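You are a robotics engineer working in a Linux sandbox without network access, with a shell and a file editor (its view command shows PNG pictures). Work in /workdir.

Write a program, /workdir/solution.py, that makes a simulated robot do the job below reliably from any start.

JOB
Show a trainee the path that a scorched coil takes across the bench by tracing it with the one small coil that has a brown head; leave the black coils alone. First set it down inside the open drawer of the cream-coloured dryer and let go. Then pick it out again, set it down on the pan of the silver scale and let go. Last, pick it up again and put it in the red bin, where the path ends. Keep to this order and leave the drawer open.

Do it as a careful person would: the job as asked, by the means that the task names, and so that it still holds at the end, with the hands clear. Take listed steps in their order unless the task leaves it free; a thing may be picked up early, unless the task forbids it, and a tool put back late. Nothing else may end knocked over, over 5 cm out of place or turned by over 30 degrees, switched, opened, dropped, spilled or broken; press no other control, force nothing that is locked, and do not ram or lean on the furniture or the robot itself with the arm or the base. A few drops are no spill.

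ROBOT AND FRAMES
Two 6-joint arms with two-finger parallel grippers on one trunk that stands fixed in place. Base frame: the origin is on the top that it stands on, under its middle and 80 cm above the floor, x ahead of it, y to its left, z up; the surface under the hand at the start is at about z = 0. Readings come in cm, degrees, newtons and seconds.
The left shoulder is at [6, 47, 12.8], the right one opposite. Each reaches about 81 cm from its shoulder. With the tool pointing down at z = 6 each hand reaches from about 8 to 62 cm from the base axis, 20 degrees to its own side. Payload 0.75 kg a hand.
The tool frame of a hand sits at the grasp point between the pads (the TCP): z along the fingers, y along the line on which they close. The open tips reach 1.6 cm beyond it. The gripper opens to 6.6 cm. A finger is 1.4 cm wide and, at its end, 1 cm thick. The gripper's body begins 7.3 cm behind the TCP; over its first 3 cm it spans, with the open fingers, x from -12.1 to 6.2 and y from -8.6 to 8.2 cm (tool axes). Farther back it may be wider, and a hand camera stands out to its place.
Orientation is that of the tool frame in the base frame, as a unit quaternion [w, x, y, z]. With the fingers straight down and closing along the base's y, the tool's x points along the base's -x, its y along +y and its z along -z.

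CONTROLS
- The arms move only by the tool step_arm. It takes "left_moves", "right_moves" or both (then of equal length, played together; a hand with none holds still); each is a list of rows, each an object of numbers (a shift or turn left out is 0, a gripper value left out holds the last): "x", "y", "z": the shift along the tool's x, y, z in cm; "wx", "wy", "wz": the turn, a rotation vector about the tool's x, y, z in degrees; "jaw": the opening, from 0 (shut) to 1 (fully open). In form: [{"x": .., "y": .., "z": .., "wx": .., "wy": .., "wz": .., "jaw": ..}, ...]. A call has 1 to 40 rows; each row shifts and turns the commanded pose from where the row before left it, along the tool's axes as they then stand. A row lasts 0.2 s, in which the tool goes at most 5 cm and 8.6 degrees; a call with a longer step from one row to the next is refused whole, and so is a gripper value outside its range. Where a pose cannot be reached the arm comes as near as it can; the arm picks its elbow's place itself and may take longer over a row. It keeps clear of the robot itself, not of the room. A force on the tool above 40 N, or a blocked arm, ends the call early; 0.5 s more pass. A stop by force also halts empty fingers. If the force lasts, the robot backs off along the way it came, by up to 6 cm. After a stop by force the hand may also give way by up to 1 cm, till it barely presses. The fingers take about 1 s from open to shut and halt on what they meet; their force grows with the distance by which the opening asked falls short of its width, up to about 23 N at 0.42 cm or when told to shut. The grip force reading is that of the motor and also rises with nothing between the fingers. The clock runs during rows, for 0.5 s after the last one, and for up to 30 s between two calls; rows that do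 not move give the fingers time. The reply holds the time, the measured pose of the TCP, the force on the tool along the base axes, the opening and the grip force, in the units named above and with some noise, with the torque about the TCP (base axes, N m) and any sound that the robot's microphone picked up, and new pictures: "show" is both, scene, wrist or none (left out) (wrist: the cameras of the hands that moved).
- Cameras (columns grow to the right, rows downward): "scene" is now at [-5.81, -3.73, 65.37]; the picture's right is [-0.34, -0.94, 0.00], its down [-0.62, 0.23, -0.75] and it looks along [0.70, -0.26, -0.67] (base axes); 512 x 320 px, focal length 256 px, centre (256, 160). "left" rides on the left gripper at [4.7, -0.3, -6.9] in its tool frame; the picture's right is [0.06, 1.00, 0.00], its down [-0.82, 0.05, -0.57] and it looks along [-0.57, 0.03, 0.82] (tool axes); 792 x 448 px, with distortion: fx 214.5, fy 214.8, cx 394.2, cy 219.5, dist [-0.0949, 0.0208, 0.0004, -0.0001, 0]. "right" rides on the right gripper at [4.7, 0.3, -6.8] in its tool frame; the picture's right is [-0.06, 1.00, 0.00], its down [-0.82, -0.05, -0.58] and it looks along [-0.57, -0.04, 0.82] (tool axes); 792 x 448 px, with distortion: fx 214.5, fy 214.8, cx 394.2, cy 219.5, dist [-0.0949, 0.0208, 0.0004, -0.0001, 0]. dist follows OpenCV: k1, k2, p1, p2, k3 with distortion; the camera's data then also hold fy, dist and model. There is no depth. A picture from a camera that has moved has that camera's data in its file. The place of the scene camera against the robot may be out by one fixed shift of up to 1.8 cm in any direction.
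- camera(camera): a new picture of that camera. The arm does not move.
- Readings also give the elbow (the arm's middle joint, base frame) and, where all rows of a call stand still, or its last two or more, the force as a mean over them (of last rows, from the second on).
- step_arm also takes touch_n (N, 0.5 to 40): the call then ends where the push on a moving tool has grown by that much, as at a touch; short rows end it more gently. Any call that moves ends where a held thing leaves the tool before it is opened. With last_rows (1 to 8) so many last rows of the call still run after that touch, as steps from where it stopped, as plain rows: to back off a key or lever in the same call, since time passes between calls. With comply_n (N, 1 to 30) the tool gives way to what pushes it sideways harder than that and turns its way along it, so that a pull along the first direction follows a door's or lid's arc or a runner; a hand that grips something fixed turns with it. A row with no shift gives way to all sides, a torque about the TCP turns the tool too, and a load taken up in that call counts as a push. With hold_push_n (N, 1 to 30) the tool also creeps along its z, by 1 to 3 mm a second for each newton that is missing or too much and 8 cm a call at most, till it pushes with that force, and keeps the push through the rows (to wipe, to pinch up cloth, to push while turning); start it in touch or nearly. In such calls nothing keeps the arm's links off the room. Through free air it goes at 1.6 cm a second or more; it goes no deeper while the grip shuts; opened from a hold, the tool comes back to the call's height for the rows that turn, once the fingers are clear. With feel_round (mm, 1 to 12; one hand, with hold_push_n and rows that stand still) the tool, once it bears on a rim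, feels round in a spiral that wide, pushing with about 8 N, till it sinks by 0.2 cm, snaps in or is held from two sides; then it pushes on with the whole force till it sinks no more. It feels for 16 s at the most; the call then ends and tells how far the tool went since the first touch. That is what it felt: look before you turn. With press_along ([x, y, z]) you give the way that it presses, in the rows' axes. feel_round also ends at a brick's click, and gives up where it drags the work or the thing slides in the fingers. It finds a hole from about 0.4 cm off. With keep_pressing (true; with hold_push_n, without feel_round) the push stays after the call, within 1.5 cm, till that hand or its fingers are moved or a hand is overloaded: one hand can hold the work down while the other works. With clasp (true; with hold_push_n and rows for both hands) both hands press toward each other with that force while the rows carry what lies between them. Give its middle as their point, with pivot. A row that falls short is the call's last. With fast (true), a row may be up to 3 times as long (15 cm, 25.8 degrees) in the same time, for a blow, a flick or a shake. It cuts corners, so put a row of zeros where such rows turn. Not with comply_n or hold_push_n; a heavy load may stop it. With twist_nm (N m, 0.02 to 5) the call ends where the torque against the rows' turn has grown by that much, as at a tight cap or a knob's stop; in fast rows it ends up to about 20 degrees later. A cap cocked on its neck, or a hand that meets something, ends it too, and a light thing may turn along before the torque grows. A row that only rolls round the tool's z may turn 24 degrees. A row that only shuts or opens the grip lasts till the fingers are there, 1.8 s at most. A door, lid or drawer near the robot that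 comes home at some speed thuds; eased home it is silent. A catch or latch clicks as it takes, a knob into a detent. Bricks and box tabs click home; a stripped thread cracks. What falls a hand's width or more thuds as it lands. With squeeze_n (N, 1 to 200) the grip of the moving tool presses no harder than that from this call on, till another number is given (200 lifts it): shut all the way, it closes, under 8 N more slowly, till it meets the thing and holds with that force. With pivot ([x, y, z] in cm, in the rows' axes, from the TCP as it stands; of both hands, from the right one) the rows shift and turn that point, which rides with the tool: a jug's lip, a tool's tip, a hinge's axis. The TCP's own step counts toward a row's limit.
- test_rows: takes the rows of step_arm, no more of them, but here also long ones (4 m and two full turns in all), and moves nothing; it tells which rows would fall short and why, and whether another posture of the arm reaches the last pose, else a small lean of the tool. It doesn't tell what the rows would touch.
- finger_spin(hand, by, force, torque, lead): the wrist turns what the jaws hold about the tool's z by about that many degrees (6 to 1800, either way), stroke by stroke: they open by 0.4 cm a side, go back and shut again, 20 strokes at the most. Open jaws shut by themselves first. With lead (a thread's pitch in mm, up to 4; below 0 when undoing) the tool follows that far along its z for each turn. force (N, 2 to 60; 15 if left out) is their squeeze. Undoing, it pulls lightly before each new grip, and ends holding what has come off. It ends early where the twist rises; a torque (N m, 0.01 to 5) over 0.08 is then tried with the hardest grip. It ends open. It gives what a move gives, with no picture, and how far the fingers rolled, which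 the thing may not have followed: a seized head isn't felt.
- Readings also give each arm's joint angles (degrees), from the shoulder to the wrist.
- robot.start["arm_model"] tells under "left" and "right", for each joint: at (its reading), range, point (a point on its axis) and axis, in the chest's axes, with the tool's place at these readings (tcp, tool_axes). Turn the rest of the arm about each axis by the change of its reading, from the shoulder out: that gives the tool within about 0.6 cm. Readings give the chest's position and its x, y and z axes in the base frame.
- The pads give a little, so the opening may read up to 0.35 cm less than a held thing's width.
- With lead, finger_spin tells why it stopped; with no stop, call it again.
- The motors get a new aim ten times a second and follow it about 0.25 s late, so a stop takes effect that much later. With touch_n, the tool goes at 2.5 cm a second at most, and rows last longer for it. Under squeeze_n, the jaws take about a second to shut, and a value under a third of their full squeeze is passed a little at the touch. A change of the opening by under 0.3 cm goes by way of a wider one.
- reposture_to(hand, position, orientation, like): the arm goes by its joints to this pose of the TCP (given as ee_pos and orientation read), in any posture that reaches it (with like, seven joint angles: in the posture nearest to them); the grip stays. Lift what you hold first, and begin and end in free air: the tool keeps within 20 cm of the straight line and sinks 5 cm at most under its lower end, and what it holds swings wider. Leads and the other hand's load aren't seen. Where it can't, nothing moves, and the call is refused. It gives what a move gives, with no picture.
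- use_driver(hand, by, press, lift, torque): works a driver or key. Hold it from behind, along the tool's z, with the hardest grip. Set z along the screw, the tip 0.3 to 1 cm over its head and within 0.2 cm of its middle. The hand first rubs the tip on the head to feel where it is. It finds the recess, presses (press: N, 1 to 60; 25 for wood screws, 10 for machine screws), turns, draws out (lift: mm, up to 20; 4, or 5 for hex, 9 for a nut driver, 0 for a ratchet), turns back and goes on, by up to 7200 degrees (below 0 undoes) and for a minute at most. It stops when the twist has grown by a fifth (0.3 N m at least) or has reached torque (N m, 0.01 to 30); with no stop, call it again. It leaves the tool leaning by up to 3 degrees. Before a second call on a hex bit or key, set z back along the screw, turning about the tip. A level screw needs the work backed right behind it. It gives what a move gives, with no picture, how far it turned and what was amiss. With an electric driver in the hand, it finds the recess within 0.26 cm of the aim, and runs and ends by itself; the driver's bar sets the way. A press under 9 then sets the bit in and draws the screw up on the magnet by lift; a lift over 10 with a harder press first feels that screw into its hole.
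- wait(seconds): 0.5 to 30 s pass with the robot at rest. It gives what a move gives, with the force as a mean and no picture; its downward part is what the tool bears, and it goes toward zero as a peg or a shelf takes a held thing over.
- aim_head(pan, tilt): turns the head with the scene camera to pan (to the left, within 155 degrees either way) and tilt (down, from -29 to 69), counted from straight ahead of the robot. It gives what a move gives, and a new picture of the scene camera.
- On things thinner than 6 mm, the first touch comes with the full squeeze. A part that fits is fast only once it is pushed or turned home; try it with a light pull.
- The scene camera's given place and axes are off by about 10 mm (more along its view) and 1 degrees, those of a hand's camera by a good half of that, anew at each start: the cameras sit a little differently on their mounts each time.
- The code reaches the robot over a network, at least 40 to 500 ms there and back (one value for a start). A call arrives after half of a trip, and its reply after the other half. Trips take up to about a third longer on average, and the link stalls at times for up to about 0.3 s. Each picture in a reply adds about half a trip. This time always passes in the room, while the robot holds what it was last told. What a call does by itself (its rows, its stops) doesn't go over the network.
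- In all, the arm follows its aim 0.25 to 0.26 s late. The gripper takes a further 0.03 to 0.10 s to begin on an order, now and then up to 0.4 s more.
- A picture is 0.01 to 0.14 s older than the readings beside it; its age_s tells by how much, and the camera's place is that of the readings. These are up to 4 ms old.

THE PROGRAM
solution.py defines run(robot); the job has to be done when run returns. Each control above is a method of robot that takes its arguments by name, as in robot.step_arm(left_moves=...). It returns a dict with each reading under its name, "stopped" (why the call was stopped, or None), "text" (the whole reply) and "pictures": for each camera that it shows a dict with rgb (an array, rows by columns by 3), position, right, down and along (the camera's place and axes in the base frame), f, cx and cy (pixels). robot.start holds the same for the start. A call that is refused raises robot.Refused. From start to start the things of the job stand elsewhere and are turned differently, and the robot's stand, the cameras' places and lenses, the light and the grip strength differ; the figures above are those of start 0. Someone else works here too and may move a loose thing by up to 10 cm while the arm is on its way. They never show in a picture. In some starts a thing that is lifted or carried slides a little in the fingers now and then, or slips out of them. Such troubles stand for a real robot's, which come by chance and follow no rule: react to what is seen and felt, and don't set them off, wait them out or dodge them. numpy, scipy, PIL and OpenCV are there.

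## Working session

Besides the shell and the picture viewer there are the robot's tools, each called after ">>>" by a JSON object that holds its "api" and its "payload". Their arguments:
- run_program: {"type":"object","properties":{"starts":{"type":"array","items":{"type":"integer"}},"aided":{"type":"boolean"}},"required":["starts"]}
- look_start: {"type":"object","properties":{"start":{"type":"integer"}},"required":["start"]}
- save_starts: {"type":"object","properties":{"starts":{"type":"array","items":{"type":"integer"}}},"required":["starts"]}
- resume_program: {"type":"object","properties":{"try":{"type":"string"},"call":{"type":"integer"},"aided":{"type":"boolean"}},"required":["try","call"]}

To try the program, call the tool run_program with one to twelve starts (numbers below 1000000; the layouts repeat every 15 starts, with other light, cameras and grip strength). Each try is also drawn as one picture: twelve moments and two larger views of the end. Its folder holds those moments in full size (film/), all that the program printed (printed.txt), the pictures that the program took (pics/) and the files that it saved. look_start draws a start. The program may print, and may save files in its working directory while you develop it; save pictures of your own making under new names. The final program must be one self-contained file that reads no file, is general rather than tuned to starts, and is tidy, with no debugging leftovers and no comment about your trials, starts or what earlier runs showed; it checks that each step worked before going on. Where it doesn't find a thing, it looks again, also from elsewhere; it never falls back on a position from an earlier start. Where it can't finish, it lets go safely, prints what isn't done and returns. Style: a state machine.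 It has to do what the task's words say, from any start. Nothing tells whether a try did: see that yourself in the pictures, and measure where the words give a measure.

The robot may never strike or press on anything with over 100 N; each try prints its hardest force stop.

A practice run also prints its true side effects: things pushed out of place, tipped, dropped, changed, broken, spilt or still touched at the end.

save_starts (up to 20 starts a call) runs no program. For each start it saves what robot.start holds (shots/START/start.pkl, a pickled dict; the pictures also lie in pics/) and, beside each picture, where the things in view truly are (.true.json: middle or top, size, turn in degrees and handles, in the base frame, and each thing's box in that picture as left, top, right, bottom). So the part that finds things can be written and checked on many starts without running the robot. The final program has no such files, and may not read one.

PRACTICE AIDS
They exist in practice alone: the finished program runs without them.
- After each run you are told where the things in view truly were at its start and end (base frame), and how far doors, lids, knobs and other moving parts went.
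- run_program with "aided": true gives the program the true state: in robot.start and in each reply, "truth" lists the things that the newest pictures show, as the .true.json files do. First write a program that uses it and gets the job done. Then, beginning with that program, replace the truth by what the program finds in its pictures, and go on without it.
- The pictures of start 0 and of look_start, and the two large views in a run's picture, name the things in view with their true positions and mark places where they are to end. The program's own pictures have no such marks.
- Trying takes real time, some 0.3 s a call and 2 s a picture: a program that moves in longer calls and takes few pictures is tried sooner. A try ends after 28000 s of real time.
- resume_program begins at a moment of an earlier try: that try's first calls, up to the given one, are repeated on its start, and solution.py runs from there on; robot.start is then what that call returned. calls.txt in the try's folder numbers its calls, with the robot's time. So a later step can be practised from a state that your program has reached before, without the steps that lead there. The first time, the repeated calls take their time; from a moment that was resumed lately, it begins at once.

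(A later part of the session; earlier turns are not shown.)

View /workdir/pics/m1.png

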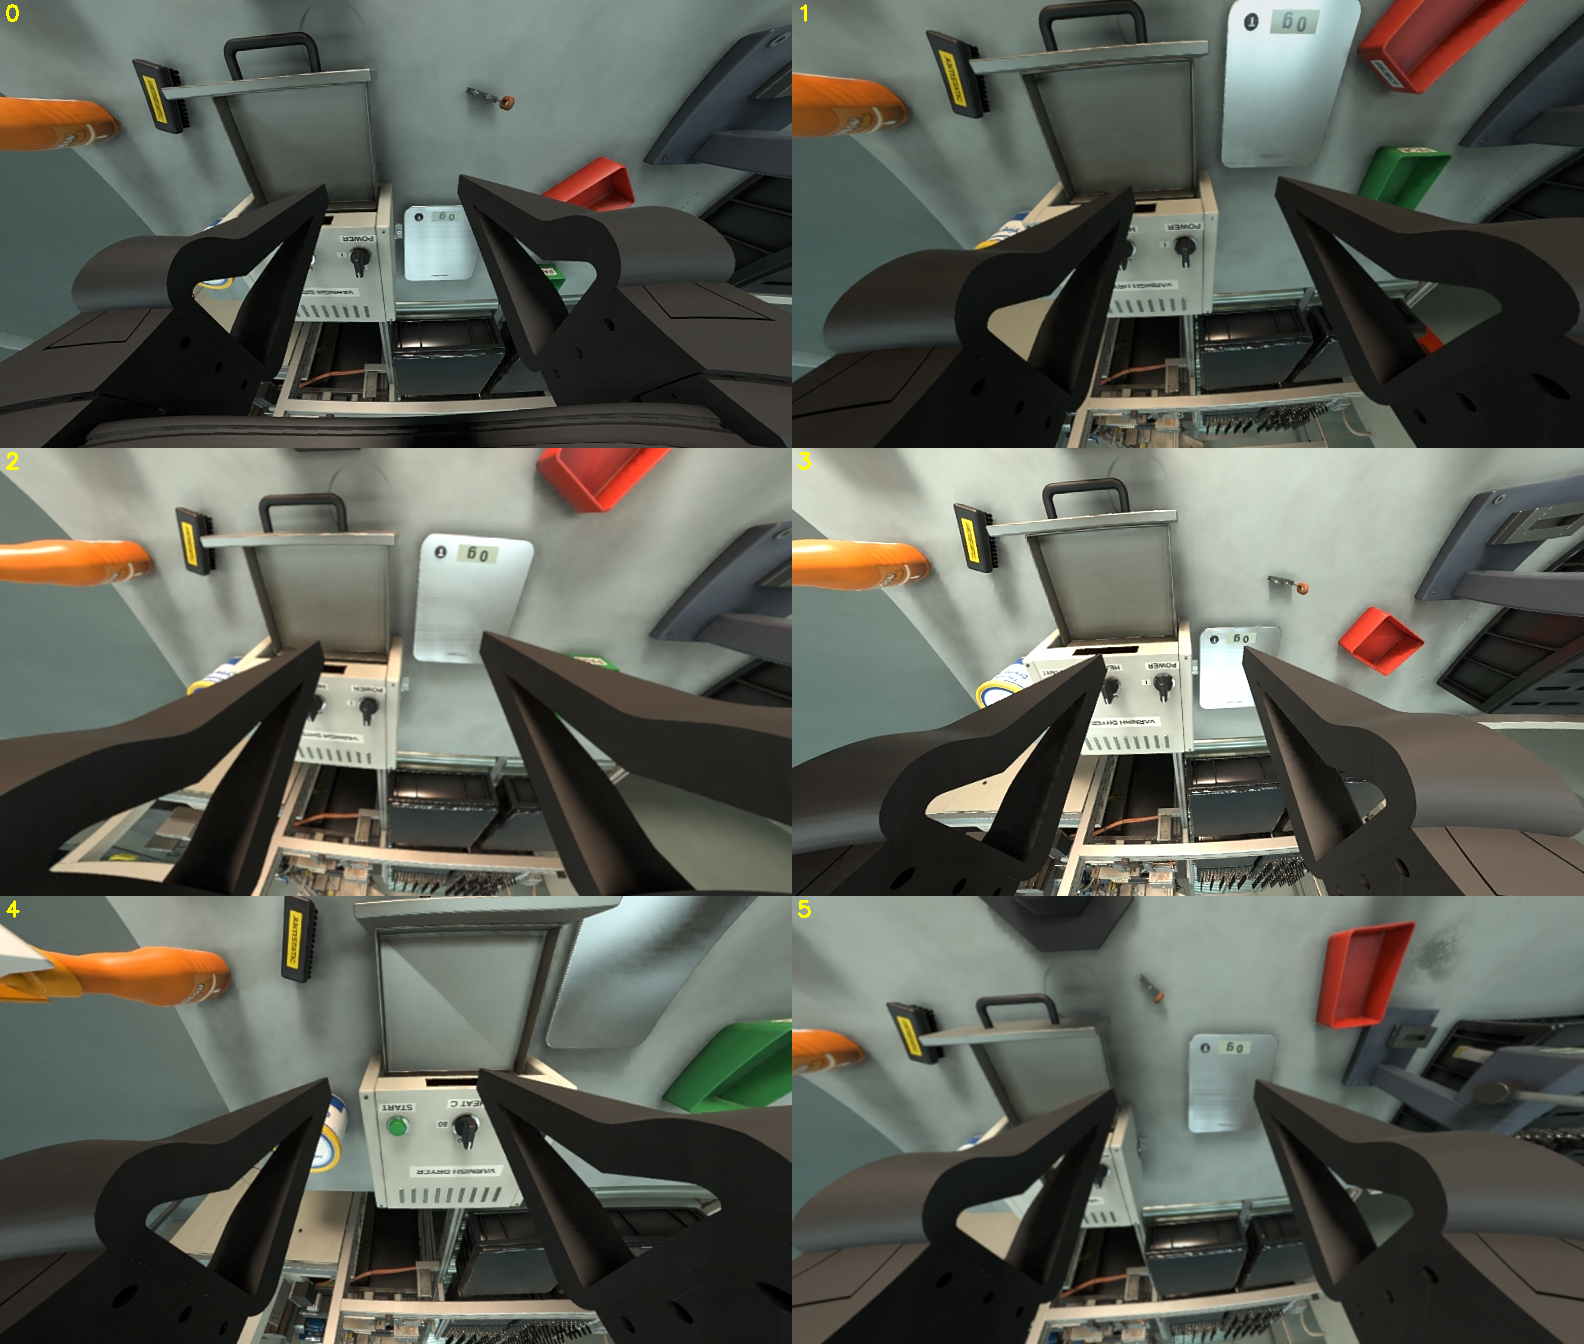

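View /workdir/pics/m2.png

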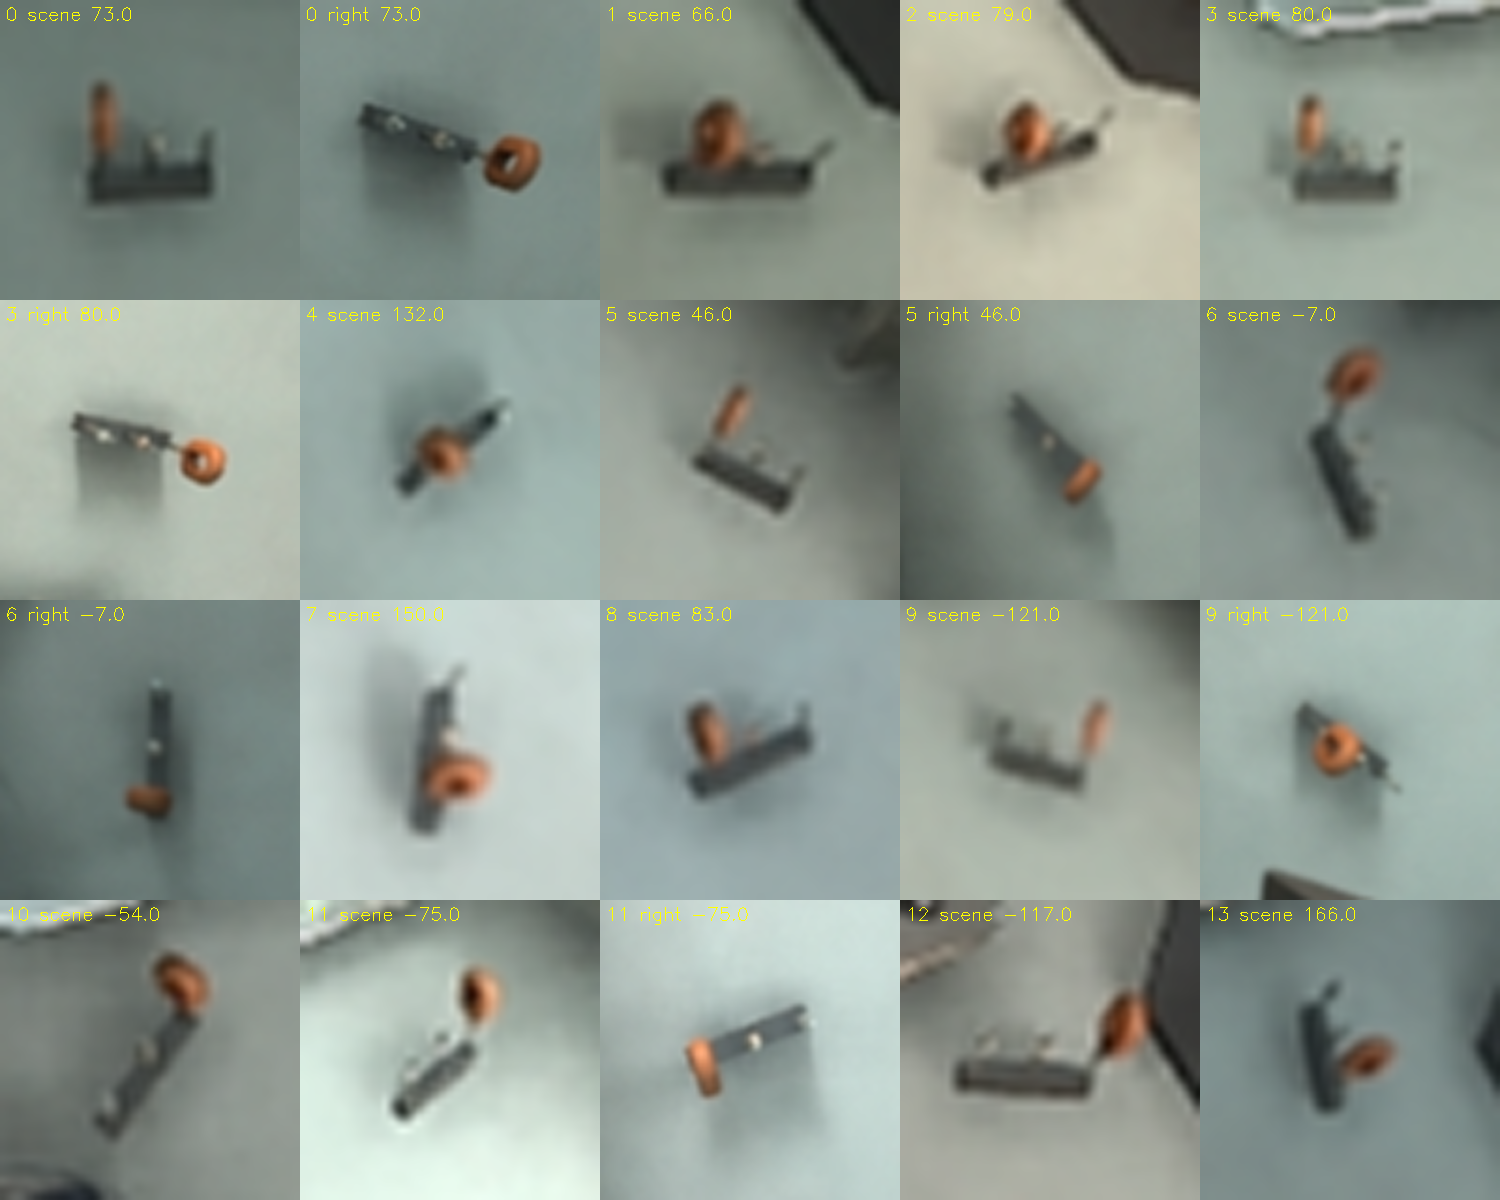

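```bash
cd /workdir; cat > t1.py <<'E'
import pickle,numpy as np
from scipy.spatial.transform import Rotation as Rot
np.set_printoptions(precision=2,suppress=True)
for s in range(14):
    st=pickle.load(open(f'shots/{s}/start.pkl','rb'))
    for h in ['right','left']:
        q=st[h+'_orientation'];R=Rot.from_quat(q[1:]+q[:1]).as_matrix()
        p=st['pictures'][h]
        print(s,h,R.T@(p['position']-st[h+'_ee_pos']),R.T@p['along'],R.T@p['right'],p['f'],p['cx'],p['dist'][:2],p['rgb'].shape, st['arm_model'][h]['point'][1], st[h+'_joint angles'])
E
python3 t1.py; cat shots/4/pics/000_scene.true.json | python3 -m json.tool --compact | sed 's/},{/}\n{/g'
```

```text
0 right [ 4.78  0.25 -6.89] [-0.57 -0.03  0.82] [-0.06  1.    0.  ] 214.5 394.2 [-0.09  0.02] (448, 792, 3) [6.0, -47.0, 0.0] [25.3, -14.0, 0.0, 94.5, 0.0, 100.1, 25.3]
0 left [ 4.72 -0.33 -6.87] [-0.57  0.03  0.82] [0.06 1.   0.  ] 214.5 394.2 [-0.09  0.02] (448, 792, 3) [6.0, 47.0, 0.0] [-0.1, -3.3, 0.0, 84.3, -0.1, 99.6, -0.1]
1 right [ 4.76  0.22 -6.91] [-0.57 -0.03  0.82] [-0.06  1.   -0.  ] 214.5 394.2 [-0.09  0.02] (448, 792, 3) [6.0, -47.0, 0.0] [15.1, -14.2, 0.0, 94.0, -0.1, 100.6, 15.0]
1 left [ 4.74 -0.3  -6.89] [-0.57  0.04  0.82] [ 0.06  1.   -0.  ] 214.5 394.2 [-0.09  0.02] (448, 792, 3) [6.0, 47.0, 0.0] [-0.1, -3.2, 0.0, 83.4, 0.0, 100.2, -0.1]
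2 right [ 4.68  0.21 -6.91] [-0.58 -0.03  0.82] [-0.06  1.    0.  ] 214.5 394.2 [-0.09  0.02] (448, 792, 3) [6.0, -47.0, 0.0] [27.2, -17.2, 0.0, 92.1, 0.2, 105.5, 27.2]
2 left [ 4.68 -0.33 -6.89] [-0.57  0.03  0.82] [0.06 1.   0.  ] 214.5 394.2 [-0.09  0.02] (448, 792, 3) [6.0, 47.0, 0.0] [0.1, -2.0, 0.0, 77.4, -0.1, 105.2, 0.2]
3 right [ 4.77  0.27 -6.94] [-0.57 -0.03  0.82] [-0.06  1.   -0.  ] 214.5 394.2 [-0.09  0.02] (448, 792, 3) [6.0, -47.0, 0.0] [18.7, -9.9, 0.0, 79.9, 0.0, 110.5, 18.7]
3 left [ 4.74 -0.32 -6.87] [-0.57  0.04  0.82] [ 0.06  1.   -0.  ] 214.5 394.2 [-0.09  0.02] (448, 792, 3) [6.0, 47.0, 0.0] [0.1, -3.9, 0.0, 99.1, -0.1, 85.5, -0.2]
4 right [ 4.68  0.35 -6.93] [-0.57 -0.04  0.82] [-0.06  1.    0.  ] 214.5 394.2 [-0.09  0.02] (448, 792, 3) [6.0, -47.0, 0.0] [10.7, -9.0, 0.0, 88.4, 0.0, 101.2, 10.6]
4 left [ 4.68 -0.23 -6.87] [-0.57  0.03  0.82] [0.06 1.   0.  ] 214.5 394.2 [-0.09  0.02] (448, 792, 3) [6.0, 47.0, 0.0] [63.7, 46.0, 0.0, 16.1, 0.2, 118.5, 63.6]
5 right [ 4.75  0.3  -6.91] [-0.57 -0.04  0.82] [-0.06  1.    0.  ] 214.5 394.2 [-0.09  0.02] (448, 792, 3) [6.0, -47.0, 0.0] [35.4, -18.7, 0.0, 90.5, -0.1, 108.7, 35.3]
5 left [ 4.73 -0.28 -6.89] [-0.57  0.03  0.82] [0.06 1.   0.  ] 214.5 394.2 [-0.09  0.02] (448, 792, 3) [6.0, 47.0, 0.0] [0.1, -19.3, 0.0, 91.5, -0.1, 108.4, -0.2]
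6 right [ 4.77  0.25 -6.92] [-0.58 -0.03  0.82] [-0.06  1.   -0.  ] 214.5 394.2 [-0.09  0.02] (448, 792, 3) [6.0, -47.0, 0.0] [35.9, -11.1, 0.0, 77.8, 0.0, 113.8, 35.7]
6 left [ 4.74 -0.28 -6.9 ] [-0.57  0.04  0.82] [ 0.06  1.   -0.  ] 214.5 394.2 [-0.09  0.02] (448, 792, 3) [6.0, 47.0, 0.0] [0.1, -3.9, 0.0, 99.0, -0.1, 85.4, 0.1]
7 right [ 4.71  0.33 -6.9 ] [-0.58 -0.03  0.82] [-0.06  1.   -0.  ] 214.5 394.2 [-0.09  0.02] (448, 792, 3) [6.0, -47.0, 0.0] [14.4, -16.7, 0.0, 101.5, -0.1, 95.6, 14.4]
7 left [ 4.67 -0.26 -6.87] [-0.57  0.04  0.82] [ 0.06  1.   -0.  ] 214.5 394.2 [-0.09  0.02] (448, 792, 3) [6.0, 47.0, 0.0] [0.0, -3.8, 0.0, 89.3, -0.1, 95.2, -0.1]
8 right [ 4.71  0.35 -6.93] [-0.57 -0.04  0.82] [-0.06  1.   -0.  ] 214.5 394.2 [-0.09  0.02] (448, 792, 3) [6.0, -47.0, 0.0] [-0.2, -11.0, 0.0, 84.7, -0.1, 106.7, -0.5]
8 left [ 4.71 -0.26 -6.9 ] [-0.57  0.03  0.82] [0.06 1.   0.  ] 214.5 394.2 [-0.09  0.02] (448, 792, 3) [6.0, 47.0, 0.0] [-0.1, -20.0, 0.0, 93.8, 0.0, 106.6, -0.3]
9 right [ 4.71  0.25 -6.9 ] [-0.57 -0.03  0.82] [-0.06  1.    0.  ] 214.5 394.2 [-0.09  0.02] (448, 792, 3) [6.0, -47.0, 0.0] [23.3, -24.4, 0.0, 101.4, 0.1, 103.4, 23.2]
9 left [ 4.71 -0.31 -6.88] [-0.57  0.04  0.82] [ 0.06  1.   -0.  ] 214.5 394.2 [-0.09  0.02] (448, 792, 3) [6.0, 47.0, 0.0] [-0.1, -2.9, 0.0, 81.8, 0.1, 101.7, -0.2]
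10 right [ 4.73  0.34 -6.92] [-0.58 -0.03  0.82] [-0.06  1.    0.  ] 214.5 394.2 [-0.09  0.02] (448, 792, 3) [6.0, -47.0, 0.0] [36.9, -9.1, 0.0, 92.3, 0.0, 97.2, 36.8]
10 left [ 4.69 -0.24 -6.9 ] [-0.58  0.03  0.82] [0.06 1.   0.  ] 214.5 394.2 [-0.09  0.02] (448, 792, 3) [6.0, 47.0, 0.0] [0.1, -3.6, 0.0, 87.4, -0.1, 96.8, 0.1]
11 right [ 4.76  0.21 -6.9 ] [-0.57 -0.03  0.82] [-0.06  1.   -0.  ] 214.5 394.2 [-0.09  0.02] (448, 792, 3) [6.0, -47.0, 0.0] [22.8, -18.5, 0.0, 98.4, 0.0, 100.4, 22.7]
11 left [ 4.73 -0.31 -6.87] [-0.57  0.03  0.82] [ 0.06  1.   -0.  ] 214.5 394.2 [-0.09  0.02] (448, 792, 3) [6.0, 47.0, 0.0] [0.1, -3.2, 0.0, 84.1, -0.1, 99.8, 0.1]
12 right [ 4.76  0.31 -6.89] [-0.57 -0.03  0.82] [-0.06  1.   -0.  ] 214.5 394.2 [-0.09  0.02] (448, 792, 3) [6.0, -47.0, 0.0] [35.7, -13.6, 0.0, 83.0, 0.0, 111.1, 35.6]
12 left [ 4.74 -0.24 -6.88] [-0.57  0.03  0.82] [0.06 1.   0.  ] 214.5 394.2 [-0.09  0.02] (448, 792, 3) [6.0, 47.0, 0.0] [0.2, -3.9, 0.0, 99.1, -0.2, 85.4, 0.2]
13 right [ 4.65  0.23 -6.93] [-0.57 -0.03  0.82] [-0.06  1.    0.  ] 214.5 394.2 [-0.09  0.02] (448, 792, 3) [6.0, -47.0, 0.0] [26.8, -9.2, 0.0, 74.4, 0.0, 115.3, 26.8]
13 left [ 4.68 -0.3  -6.89] [-0.57  0.03  0.82] [ 0.06  1.   -0.  ] 214.5 394.2 [-0.09  0.02] (448, 792, 3) [6.0, 47.0, 0.0] [-0.2, -4.0, 0.0, 99.1, 0.1, 85.4, -0.2]
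{"time_s":0.0,"things":[{"name":"coil part","centre":[8.0,-16.7,3.4],"size":[4.6,1.7,6.7],"yaw":132.0,"tilt":0,"foot_top_z":[0.0,6.7],"box":[316,217,331,230]}
{"name":"dryer drawer tray","top":[35.0,-34.0,3.0],"size":[19.0,14.0],"yaw":-90.0}
{"name":"parts scale pan","top":[33.1,-10.5,1.8],"size":[14.6,14.0],"yaw":-90.0}
{"name":"reject bin","centre":[8.4,17.1,2.5],"size":[10.0,14.0,5.0],"yaw":-22.0,"tilt":0,"foot_top_z":[0.0,5.0],"box":[183,180,240,232]}
{"name":"dryer start button","centre":[48.0,-42.5,14.6],"handles":[[48.0,-42.5,15.1]],"moves":"slides","axis":[0.0,0.0,-1.0],"now":-0.0,"shut_open":[0.0,0.4],"box":[408,98,417,104]}
{"name":"dryer heat switch","centre":[48.0,-34.0,15.6],"handles":[[48.0,-34.0,16.1]],"moves":"turns","axis":[0.0,0.0,-1.0],"pivot":[48.0,-34.0,14.0],"now":0.0,"shut_open":[0.0,90.0],"box":[380,89,391,102]}
{"name":"dryer power switch","centre":[48.0,-25.5,15.6],"handles":[[48.0,-25.5,16.1]],"moves":"turns","axis":[0.0,0.0,-1.0],"pivot":[48.0,-25.5,14.0],"now":0.0,"shut_open":[0.0,90.0],"box":[354,87,363,100]}
{"name":"parts scale","centre":[31.3,-10.5,0.9],"size":[17.0,22.0,1.8],"yaw":-90.0,"tilt":0,"foot_top_z":[0.0,1.8],"box":[278,128,330,185]}
{"name":"dryer drawer","centre":[30.5,-34.0,4.9],"handles":[[22.1,-34.0,6.8]],"moves":"slides","axis":[-1.0,0.0,0.0],"now":16.0,"shut_open":[0.0,16.0],"box":[340,120,435,183]}
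{"name":"press lever","centre":[29.9,29.0,27.8],"handles":[[28.5,28.4,33.5]],"moves":"turns","axis":[0.0,-1.0,0.0],"pivot":[31.5,29.6,21.0],"now":-0.0,"shut_open":[0.0,65.0],"box":[150,63,175,95]}
{"name":"parts scale tare button","centre":[22.7,-16.0,1.9],"handles":[[22.7,-16.0,2.1]],"moves":"slides","axis":[0.0,0.0,-1.0],"now":-0.0,"shut_open":[0.0,0.2]}
{"name":"lid","centre":[55.0,-58.0,10.6],"size":[11.8,11.8,1.0],"yaw":-90.0,"tilt":0,"foot_top_z":[10.2,11.1],"box":[428,88,466,112]}
{"name":"pass bin","centre":[46.3,15.0,2.5],"size":[10.0,14.0,5.0],"yaw":-90.0,"tilt":0,"foot_top_z":[0.0,5.0],"box":[225,97,256,133]}
{"name":"antistatic brush","centre":[27.0,-55.0,1.7],"size":[9.4,3.4,3.4],"yaw":-20.0,"tilt":0,"foot_top_z":[0.0,3.4],"box":[434,166,453,195]}
{"name":"press ram","centre":[28.5,33.0,16.8],"moves":"slides","axis":[0.0,0.0,-1.0],"now":-0.0,"shut_open":[0.0,3.1]}
{"name":"drying salt tub","centre":[55.0,-58.0,5.4],"size":[11.0,11.0,10.7],"yaw":-90.0,"tilt":0,"foot_top_z":[0.0,10.7],"box":[419,96,457,129]}]}
```

>>> {"api": "look_start", "payload": {"start": 14}}

```text
start 14: the simulator could not run this start; take another
```

```bash
cd /workdir; cat > t2.py <<'E'
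import pickle,numpy as np,json,cv2
from scipy.spatial.transform import Rotation as Rot
np.set_printoptions(precision=2,suppress=True)
def proj(p,P):
    R=np.array([p['right'],p['down'],p['along']]);c=(np.atleast_2d(P)-p['position'])@R.T
    x=c[:,:2]/c[:,2:]
    if 'dist' in p:
        k1,k2,p1,p2,k3=p['dist'];r2=(x**2).sum(1,keepdims=True);x=x*(1+k1*r2+k2*r2*r2)
    return x*[p['f'],p.get('fy',p['f'])]+[p['cx'],p['cy']]
def rect(c,sz,yaw,z):
    a=np.radians(yaw);u=np.array([np.cos(a),np.sin(a),0]);v=np.array([-np.sin(a),np.cos(a),0])
    return np.array([np.array([c[0],c[1],z])+u*sz[0]/2*i+v*sz[1]/2*j for i,j in [(1,1),(1,-1),(-1,-1),(-1,1)]])
outs=[]
for s in [0,1,2,3,5,9]:
    st=pickle.load(open(f'shots/{s}/start.pkl','rb'))
    p=st['pictures']['right'];im=p['rgb'][:,:,::-1].copy()
    for t in json.load(open(f'shots/{s}/pics/000_right.true.json'))['things']:
        if 'top' in t:
            q=proj(p,rect(t['top'],t['size'],t['yaw'],t['top'][2]));cv2.polylines(im,[np.int32(q)],True,(0,255,0),1)
        if t['name'] in('reject bin',) or (t['name']=='coil part' and t['centre'][2]<5):
            for z in t['foot_top_z']:
                q=proj(p,rect(t['centre'],t['size'],t['yaw'],z));cv2.polylines(im,[np.int32(q)],True,(0,255,255),1)
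        if 'box' in t and t['centre'][1]<20: cv2.rectangle(im,t['box'][:2],t['box'][2:],(255,0,255),1)
    outs.append(im[:300])
cv2.imwrite('pics/m1.png',np.vstack([np.hstack(outs[i*2:i*2+2]) for i in range(3)]))
E
python3 t2.py
```

```text
(no output)
```

View /workdir/pics/m1.png

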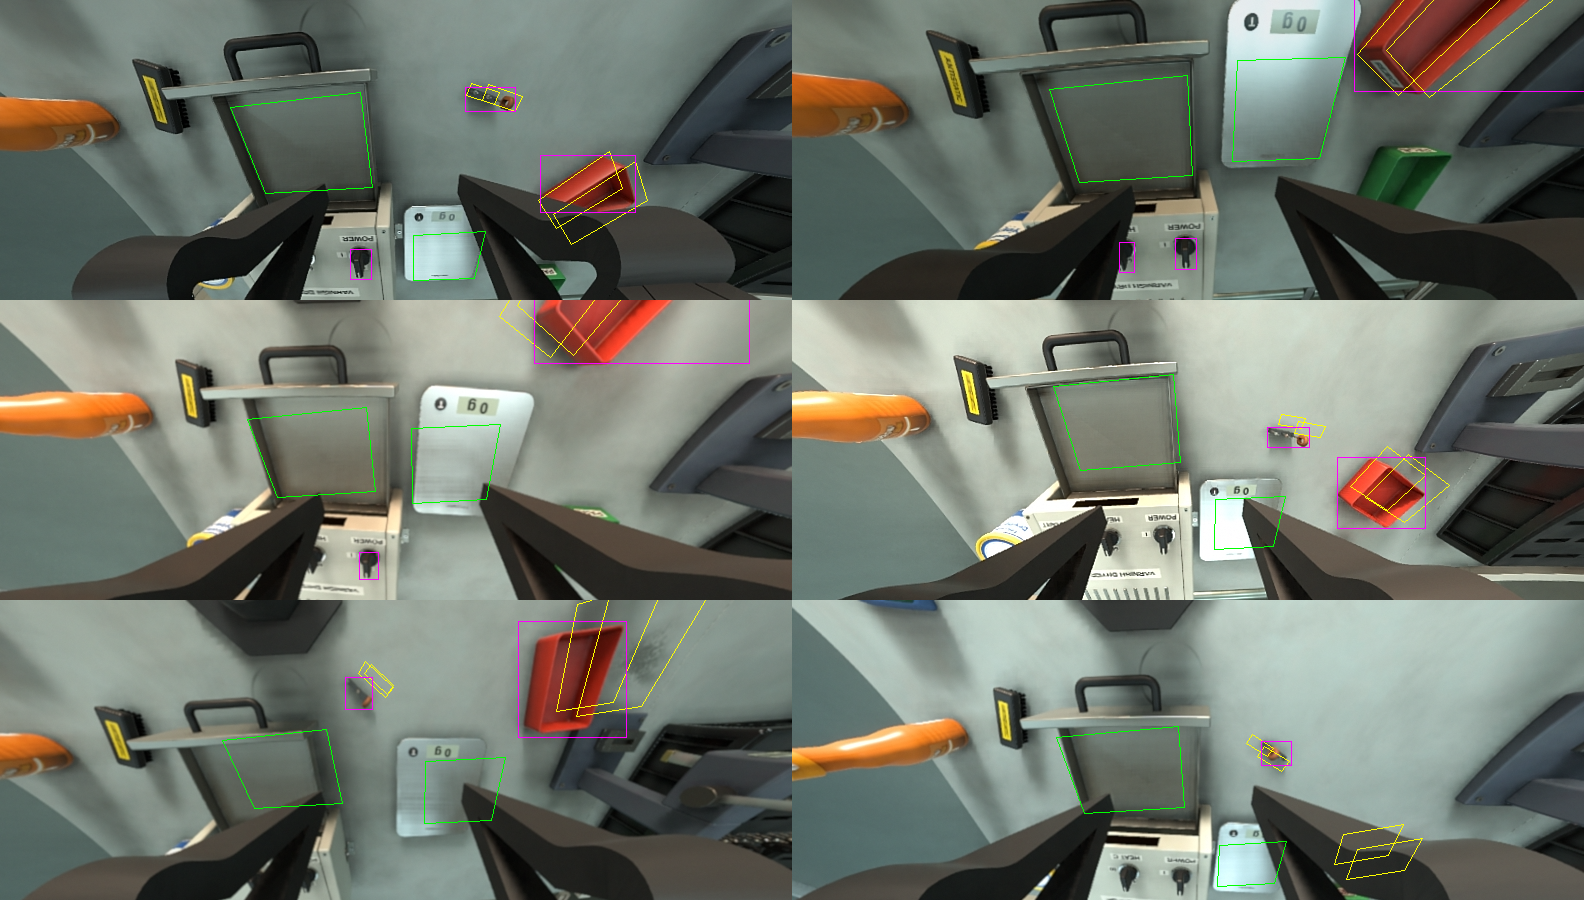

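```bash
cd /workdir; mkdir -p dev; cat > dev/xlib.py <<'E'
import numpy as np, pickle, cv2
from scipy.spatial.transform import Rotation as Rot
np.set_printoptions(precision=2,suppress=True,linewidth=150)
def quatR(q): return Rot.from_quat([q[1],q[2],q[3],q[0]]).as_matrix()
DOWN=np.array([[-1,0,0],[0,1,0],[0,0,-1.]])
def Rz(a): return Rot.from_euler('z',a,degrees=True).as_matrix()
def Ry(a): return Rot.from_euler('y',a,degrees=True).as_matrix()
def tool(yaw,pitch=0): return Rz(yaw)@Ry(-pitch)@DOWN
class X:
    def __init__(s,robot):
        s.r=robot; s.last=robot.start; s.log=[robot.start]
        s.p=np.array(s.last['right_ee_pos']); s.R=quatR(s.last['right_orientation'])
    def meas(s): return np.array(s.last['right_ee_pos']),quatR(s.last['right_orientation'])
    def rows(s,p,R,step=3.0,ang=7.0,jaw=None):
        rv=Rot.from_matrix(s.R.T@R).as_rotvec(degrees=True)
        n=int(max(1,np.ceil(np.linalg.norm(p-s.p)/step),np.ceil(np.linalg.norm(rv)/ang)))
        out=[];Rc=s.R
        for i in range(n):
            d=Rc.T@(p-s.p)/n; w=rv/n
            row=dict(x=d[0],y=d[1],z=d[2],wx=w[0],wy=w[1],wz=w[2])
            if jaw is not None: row['jaw']=jaw
            out.append({k:float(v) for k,v in row.items()}); Rc=Rc@Rot.from_rotvec(w,degrees=True).as_matrix()
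        return out
    def go(s,p,R=None,step=3.0,jaw=None,tag='',**kw):
        p=np.array(p,float); R=s.R if R is None else R
        s.last=s.r.step_arm(right_moves=s.rows(p,R,step,jaw=jaw),**kw); s.p,s.R=p,R
        s.log.append(s.last); s.rep(tag); return s.last
    def rep(s,tag=''):
        mp,mR=s.meas()
        print(tag,'t',s.last['time'],'cmd',s.p,'err',mp-s.p,'rot',Rot.from_matrix(mR@s.R.T).as_rotvec(degrees=True),'F',s.last['right_contact_force'],'op',s.last['right_opening'],s.last['right_grasp_force'],'stop',s.last['stopped'])
    def cam(s,c):
        s.last=s.r.camera(camera=c); s.log.append(s.last); return s.last
    def save(s): pickle.dump(s.log,open('log.pkl','wb'))
E
cat > dev/e1.py <<'E'
def run(robot):
    x=X(robot)
    T=[t for t in robot.start['truth'] if t['name']=='coil part' and t['centre'][2]<5][0]
    c=np.array(T['centre']); a=np.radians(T['yaw']); u=np.array([np.cos(a),np.sin(a),0])
    ring=c+u*2.0; ring[2]=5.85
    yaw=T['yaw']-90
    try:
        x.go(ring+[0,0,12],tool(yaw),show='wrist')
        print(x.last['text']); print([k for k in x.last])
        for i in range(3): x.go(x.p,tag='still')
        x.go(x.p+[0.3,0,0]); x.go(x.p+[0.3,0,0]); x.go(x.p+[-0.3,0,0]); x.go(x.p+[-0.3,0,0])
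        x.go(ring+[0,0,6],show='both')
        x.go(ring+[0,0,3],show='wrist')
        x.go(x.p,jaw=0.5,show='wrist')
        x.go(x.p,jaw=0.0,show='both')
        x.go(x.p,jaw=1.0)
        x.go(ring+[0,0,1],show='both')
        x.go(ring+[0,0,6])
        x.go(ring+[-5,0,6],tool(yaw,40),show='both')
        x.go(ring+[-1,0,0],tool(yaw,50),show='both')
        x.go(ring+[-5,0,6],tool(yaw,40))
        x.go(ring+[0,0,8],tool(yaw,0))
        x.go(ring+[0,0,4],tool(yaw+60,0),show='both')
        r=robot.test_rows(right_moves=[{'x':-60.0}]); print(r)
    finally: x.save()
E
cat dev/xlib.py dev/e1.py > solution.py
```

```text
(no output)
```

>>> {"api": "run_program", "payload": {"starts": [0], "aided": true}}

```text
start 0: the program ran to its end; ended at 25 s after 21 calls; force stops 0; side effects: none; picture: runs/003_start0/film.png
truly, at the start (base frame, cm): coil part middle [29.2, -22.0, 3.4], turned 73.0 degrees; dryer drawer tray top [35.0, -49.0, 3.0], turned -90.0 degrees; parts scale pan top [60.6, -25.5, 1.8], turned -90.0 degrees; reject bin middle [46.9, 0.5, 2.5], turned -138.0 degrees; coil part middle [38.4, 48.8, 14.2], turned -92.0 degrees; coil part middle [47.2, 48.6, 14.2], turned -91.0 degrees; coil part middle [47.1, 42.5, 14.2], turned -91.0 degrees; coil part middle [47.3, 54.7, 14.2], turned -91.0 degrees; coil part middle [29.5, 42.9, 14.2], turned -91.0 degrees; coil part middle [38.2, 36.6, 14.2], turned -91.0 degrees; coil part middle [29.7, 55.0, 14.2], turned -91.0 degrees; coil part middle [38.7, 61.0, 14.2], turned -91.0 degrees; coil part middle [47.0, 36.5, 14.2], turned -91.0 degrees; dryer power switch middle [48.0, -40.5, 15.6], turned to 0.0 degrees (shut 0.0, open 90.0); coil part middle [29.8, 61.2, 14.2],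 turned -90.0 degrees; rework tray middle [45.0, 48.5, 6.0], turned -91.0 degrees
truly, at the end (base frame, cm): coil part middle [29.2, -22.0, 3.4], turned 73.0 degrees; dryer drawer tray top [35.0, -49.0, 3.0], turned -90.0 degrees; parts scale pan top [60.6, -25.5, 1.8], turned -90.0 degrees; reject bin middle [46.9, 0.5, 2.5], turned -138.0 degrees; coil part middle [38.4, 48.8, 14.2], turned -92.0 degrees; coil part middle [47.2, 48.6, 14.2], turned -91.0 degrees; coil part middle [47.1, 42.5, 14.2], turned -91.0 degrees; coil part middle [47.3, 54.7, 14.2], turned -91.0 degrees; coil part middle [29.5, 42.9, 14.2], turned -91.0 degrees; coil part middle [38.2, 36.6, 14.2], turned -91.0 degrees; coil part middle [29.7, 55.0, 14.2], turned -91.0 degrees; coil part middle [38.7, 61.0, 14.2], turned -91.0 degrees; coil part middle [47.0, 36.5, 14.2], turned -91.0 degrees; coil part middle [29.8, 61.2, 14.2], turned -90.0 degrees; rework tray middle [45.0, 48.5, 6.0], turned -91.0 degrees; parts scale tare button middle [50.2, -31.0, 1.9], slid to -0.0 (shut 0.0, open 0.2)
truly, parts that move: dryer power switch turns from 0 (shut) to 90 (open) degrees: 0 at the start, 0 to 0 on the way, 0 at the end; parts scale tare button slides from 0 (shut) to 2 (open) mm: -0 at the start, -0 to -0 on the way, -0 at the end
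.34] rot [-0.05 -0.51 -0.08] F [0.3, 1.9, 5.7] op 6.54 0.1 stop None
{'stopped': None, 'text': 'right hand would fall short: row 1 (row 1: the arm is stretched; short by 37.9 cm and 0.0 degrees; no clear posture reaches the last pose from here)', 'right hand would fall short': 'row 1 (row 1: the arm is stretched; short by 37.9 cm and 0.0 degrees; no clear posture reaches the last pose from here)', 'truth': [{'name': 'coil part', 'centre': [29.2, -22.0, 3.4], 'size': [4.6, 1.7, 6.7], 'yaw': 73.0, 'tilt': 0, 'foot_top_z': [0.0, 6.7]}, {'name': 'dryer drawer tray', 'top': [35.0, -49.0, 3.0], 'size': [19.0, 14.0], 'yaw': -90.0}, {'name': 'parts scale pan', 'top': [60.6, -25.5, 1.8], 'size': [14.6, 14.0], 'yaw': -90.0}, {'name': 'reject bin', 'centre': [46.9, 0.5, 2.5], 'size': [10.0, 14.0, 5.0], 'yaw': -138.0, 'tilt': 0, 'foot_top_z': [0.0, 5.0]}, {'name': 'coil part', 'centre': [38.4, 48.8, 14.2], 'size': [4.6, 1.7, 6.7], 'yaw': -92.0, 'tilt': 0, 'foot_top_z': [10.8, 17.5]}, {'name': 'coil part', 'centre': [47.2, 48.6, 14.2], 'size': [4.6, 1.7, 6.7], 'yaw': -91.0, 'tilt': 0, 'foot_top_z': [10.8, 17.5]}, {'name': 'coil part', 'centre': [47.1, 42.5, 14.2], 'size': [4.6, 1.7, 6.7], 'yaw': -91.0, 'tilt': 0, 'foot_top_z': [10.8, 17.5]}, {'name': 'coil part', 'centre': [47.3, 54.7, 14.2], 'size': [4.6, 1.7, 6.7], 'yaw': -91.0, 'tilt': 0, 'foot_top_z': [10.8, 17.5]}, {'name': 'coil part', 'centre': [29.5, 42.9, 14.2], 'size': [4.6, 1.7, 6.7], 'yaw': -91.0, 'tilt': 0, 'foot_top_z': [10.8, 17.5]}, {'name': 'coil part', 'centre': [38.2, 36.6, 14.2], 'size': [4.6, 1.7, 6.7], 'yaw': -91.0, 'tilt': 0, 'foot_top_z': [10.8, 17.5]}, {'name': 'coil part', 'centre': [29.7, 55.0, 14.2], 'size': [4.6, 1.7, 6.7], 'yaw': -91.0, 'tilt': 0, 'foot_top_z': [10.8, 17.5]}, {'name': 'coil part', 'centre':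 [38.7, 61.0, 14.2], 'size': [4.6, 1.7, 6.7], 'yaw': -91.0, 'tilt': 0, 'foot_top_z': [10.8, 17.5]}, {'name': 'coil part', 'centre': [47.0, 36.5, 14.2], 'size': [4.6, 1.7, 6.7], 'yaw': -91.0, 'tilt': 0, 'foot_top_z': [10.8, 17.5]}, {'name': 'coil part', 'centre': [29.8, 61.2, 14.2], 'size': [4.6, 1.7, 6.7], 'yaw': -90.0, 'tilt': 0, 'foot_top_z': [10.8, 17.5]}, {'name': 'rework tray', 'centre': [45.0, 48.5, 6.0], 'size': [32.6, 38.4, 12.0], 'yaw': -91.0, 'tilt': 0, 'foot_top_z': [0.0, 12.0]}, {'name': 'parts scale tare button', 'centre': [50.2, -31.0, 1.9], 'handles': [[50.2, -31.0, 2.1]], 'moves': 'slides', 'axis': [0.0, 0.0, -1.0], 'now': -0.0, 'shut_open': [0.0, 0.2]}], 'pictures': {}}
```

```bash
cd /workdir/runs/003_start0; ls . pics film; cut -c1-220 printed.txt; cat calls.txt | cut -c1-150 | head -8
```

```text
.:
calls.txt
film
film.png
log.pkl
pics
printed.txt
solution.py

film:
00_0s.png
01_5s.png
02_5s.png
03_9s.png
04_12s.png
05_15s.png
06_15s.png
07_18s.png
08_20s.png
09_25s.png
10_25s.png
11_25s.png

pics:
000_left.json
000_left.png
000_right.json
000_right.png
000_scene.json
000_scene.png
001_right.json
001_right.png
010_right.json
010_right.png
010_scene.json
010_scene.png
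011_right.json
011_right.png
012_right.json
012_right.png
013_right.json
013_right.png
013_scene.json
013_scene.png
015_right.json
015_right.png
015_scene.json
015_scene.png
017_right.json
017_right.png
017_scene.json
017_scene.png
018_right.json
018_right.png
018_scene.json
018_scene.png
021_right.json
021_right.png
021_scene.json
021_scene.png
 t 2.0 cmd [ 29.78 -20.09  17.85] err [-0.05 -0.39  0.01] rot [-0.32  0.16 -0.02] F [-6.2, -8.6, -3.8] op 6.59 0.0 stop None
time: 2.0
left_ee_pos: [39.64, 47.12, 27.76]
left_orientation: [-0.006, 0.0, 1.0, 0.001]
left_contact_force: [4.4, -0.2, 5.2]
left_moment: [-0.1, 0.29, -0.02]
left_opening: 6.58
left_grasp_force: 0.1
left_joint angles: [-0.1, -3.3, 0.0, 84.4, -0.1, 99.6, -0.1]
left_elbow: [10.21, 46.84, 43.31]
right_ee_pos: [29.73, -20.48, 17.86]
right_orientation: [-0.001, 0.148, 0.989, -0.003]
right_contact_force: [-6.2, -8.6, -3.8]
right_moment: [-0.17, 0.19, 0.04]
right_opening: 6.59
right_grasp_force: 0.0
right_joint angles: [48.2, 0.4, 0.0, 99.1, -0.1, 81.0, 65.2]
right_elbow: [10.05, -42.34, 42.65]
right joints allow a turn about the tool's z of: [110.0, -240.0]
chest position: [-0.01, 0.01, 12.8]
chest axes: [[1.0, 0.0, 0.0], [0.0, 1.0, 0.0], [0.0, 0.0, 1.0]]
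head pan, tilt: [-20.1, 41.7]
['stopped', 'text', 'time', 'left_ee_pos', 'left_orientation', 'left_contact_force', 'left_moment', 'left_opening', 'left_grasp_force', 'left_joint angles', 'left_elbow', 'right_ee_pos', 'right_orientation', 'right_conta
still t 2.9 cmd [ 29.78 -20.09  17.85] err [-0.04 -0.3  -0.07] rot [-0.32  0.16 -0.02] F [-6.4, -8.5, -2.8] op 6.59 0.1 stop None
still t 3.7 cmd [ 29.78 -20.09  17.85] err [-0.03 -0.28 -0.06] rot [-0.32  0.16  0.09] F [-5.5, -7.8, -1.8] op 6.59 0.0 stop None
still t 4.5 cmd [ 29.78 -20.09  17.85] err [-0.02 -0.26 -0.05] rot [-0.34  0.05  0.09] F [-4.9, -7.5, -2.1] op 6.59 0.0 stop None
 t 5.4 cmd [ 30.08 -20.09  17.85] err [-0.22 -0.12 -0.03] rot [-0.34  0.05  0.09] F [-7.2, -7.1, -4.2] op 6.59 0.1 stop None
 t 6.2 cmd [ 30.38 -20.09  17.85] err [-0.16 -0.08 -0.02] rot [-0.23  0.03  0.09] F [-8.8, -7.4, -3.9] op 6.59 0.0 stop None
 t 7.0 cmd [ 30.08 -20.09  17.85] err [ 0.2  -0.08  0.  ] rot [-0.23  0.03  0.09] F [0.7, -0.4, 1.5] op 6.59 0.1 stop None
 t 7.8 cmd [ 29.78 -20.09  17.85] err [ 0.23 -0.01 -0.16] rot [-0.32  0.16 -0.02] F [5.8, 4.2, 4.0] op 6.59 0.1 stop None
 t 9.0 cmd [ 29.78 -20.09  11.85] err [0.16 0.09 0.46] rot [ 0.08 -0.24  0.09] F [1.2, 0.5, 5.5] op 6.59 0.1 stop None
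 t 9.9 cmd [ 29.78 -20.09   8.85] err [0.21 0.14 0.5 ] rot [ 0.08 -0.24  0.09] F [0.2, 1.2, 4.8] op 6.59 0.1 stop None
 t 11.2 cmd [ 29.78 -20.09   8.85] err [0.22 0.06 0.22] rot [ 0.05 -0.47  0.2 ] F [2.1, 2.2, 4.2] op 3.27 0.0 stop None
 t 12.5 cmd [ 29.78 -20.09   8.85] err [0.2  0.06 0.2 ] rot [ 0.06 -0.36  0.09] F [-1.8, 0.4, 3.8] op 0.0 17.9 stop None
 t 14.2 cmd [ 29.78 -20.09   8.85] err [0.22 0.03 0.17] rot [-0.05 -0.34  0.2 ] F [-1.1, 0.7, 2.3] op 6.54 0.0 stop None
 t 15.0 cmd [ 29.78 -20.09   6.85] err [0.22 0.05 0.46] rot [ 0.16 -0.49  0.2 ] F [0.4, 1.0, 6.8] op 6.54 0.1 stop None
 t 16.2 cmd [ 29.78 -20.09  11.85] err [ 0.01 -0.27 -1.09] rot [-1.39  0.79  0.09] F [0.3, 1.4, -6.2] op 6.54 0.1 stop None
 t 18.0 cmd [ 24.78 -20.09  11.85] err [0.19 0.11 0.26] rot [ 0.63  0.03 -0.53] F [0.9, 0.2, 4.4] op 6.54 0.1 stop None
 t 19.5 cmd [ 28.78 -20.09   5.85] err [0.03 0.19 0.21] rot [ 0.39 -0.18  0.06] F [-1.1, 0.6, 5.3] op 6.54 0.0 stop None
 t 21.0 cmd [ 24.78 -20.09  11.85] err [ 0.18 -0.14 -0.81] rot [-1.98 -0.42  0.02] F [2.6, 0.5, -7.4] op 6.54 0.1 stop None
 t 22.8 cmd [ 29.78 -20.09  13.85] err [-0.13 -0.12 -0.07] rot [-0.21 -0.66  0.09] F [-7.0, -7.7, -2.6] op 6.54 0.1 stop None
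 t 25.2 cmd [ 29.78 -20.09   9.85] err [0.12 0.1  0.34] rot [-0.05 -0.51 -0.08] F [0.3, 1.9, 5.7] op 6.54 0.1 stop None
{'stopped': None, 'text': 'right hand would fall short: row 1 (row 1: the arm is stretched; short by 37.9 cm and 0.0 degrees; no clear posture reaches the last pose from here)', 'right hand would fall short': 'row 1 (row
1 2.0 s step_arm
2 2.9 s step_arm
3 3.7 s step_arm
4 4.5 s step_arm
5 5.4 s step_arm
6 6.2 s step_arm
7 7.0 s step_arm
8 7.8 s step_arm
```

View /workdir/runs/003_start0/film.png

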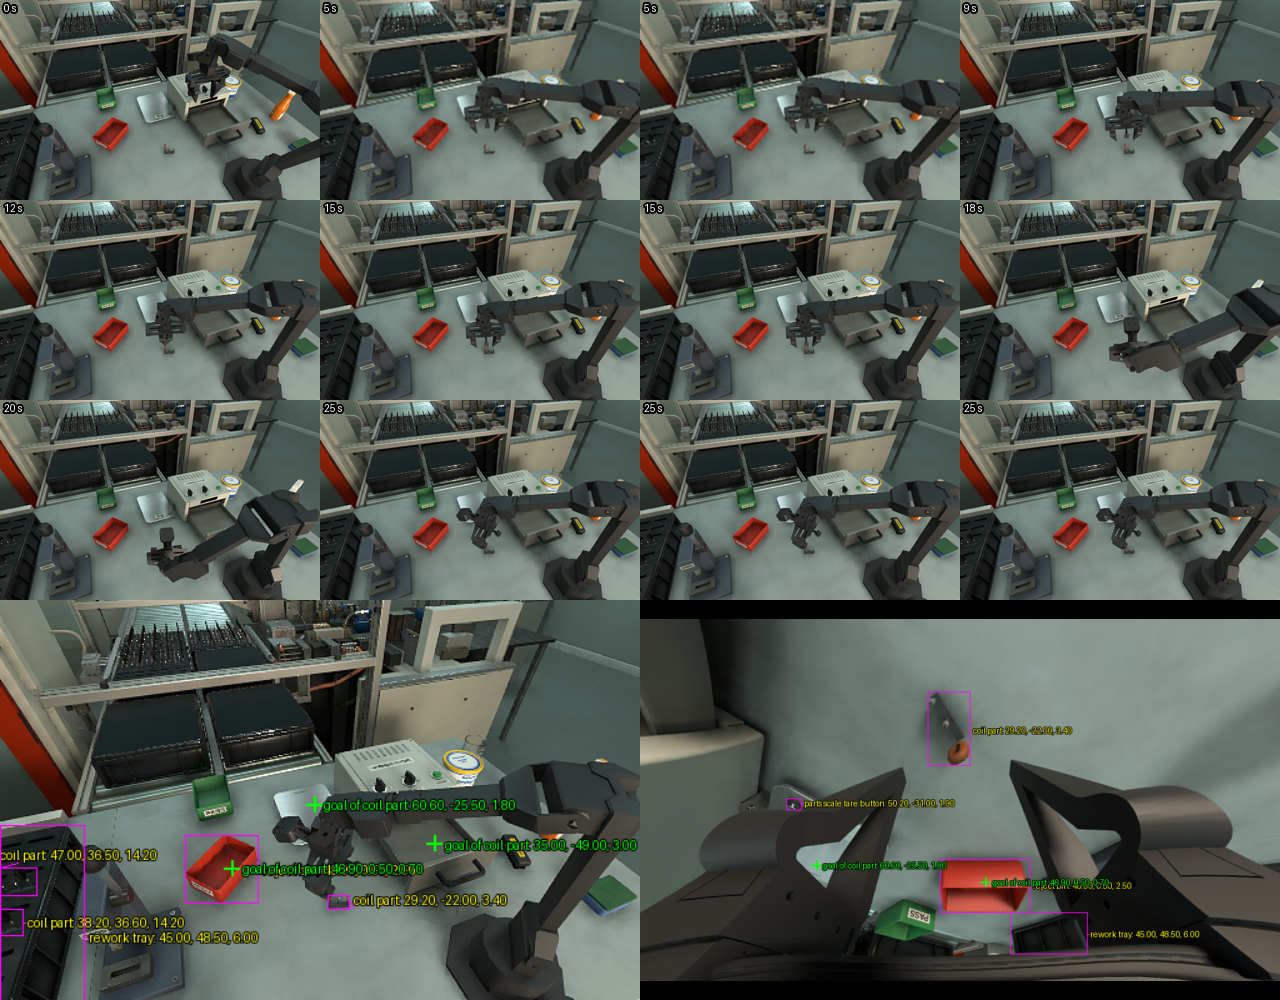

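```bash
cd /workdir/runs/003_start0; python3 -c "
import cv2,numpy as np
ims=[cv2.imread(f'pics/{n:03d}_right.png') for n in [1,10,11,12,13,15,18,21]]
cv2.imwrite('../../pics/m1.png',np.vstack([np.hstack(ims[i*2:i*2+2]) for i in range(4)])[:,:])
ims=[cv2.resize(cv2.imread(f'pics/{n:03d}_right.png')[40:280,290:530],None,fx=2.2,fy=2.2,interpolation=cv2.INTER_CUBIC) for n in [10,11,13,15,18,21]]
cv2.imwrite('../../pics/m2.png',np.vstack([np.hstack(ims[i*3:i*3+3]) for i in range(2)]))
"
```

```text
(no output)
```

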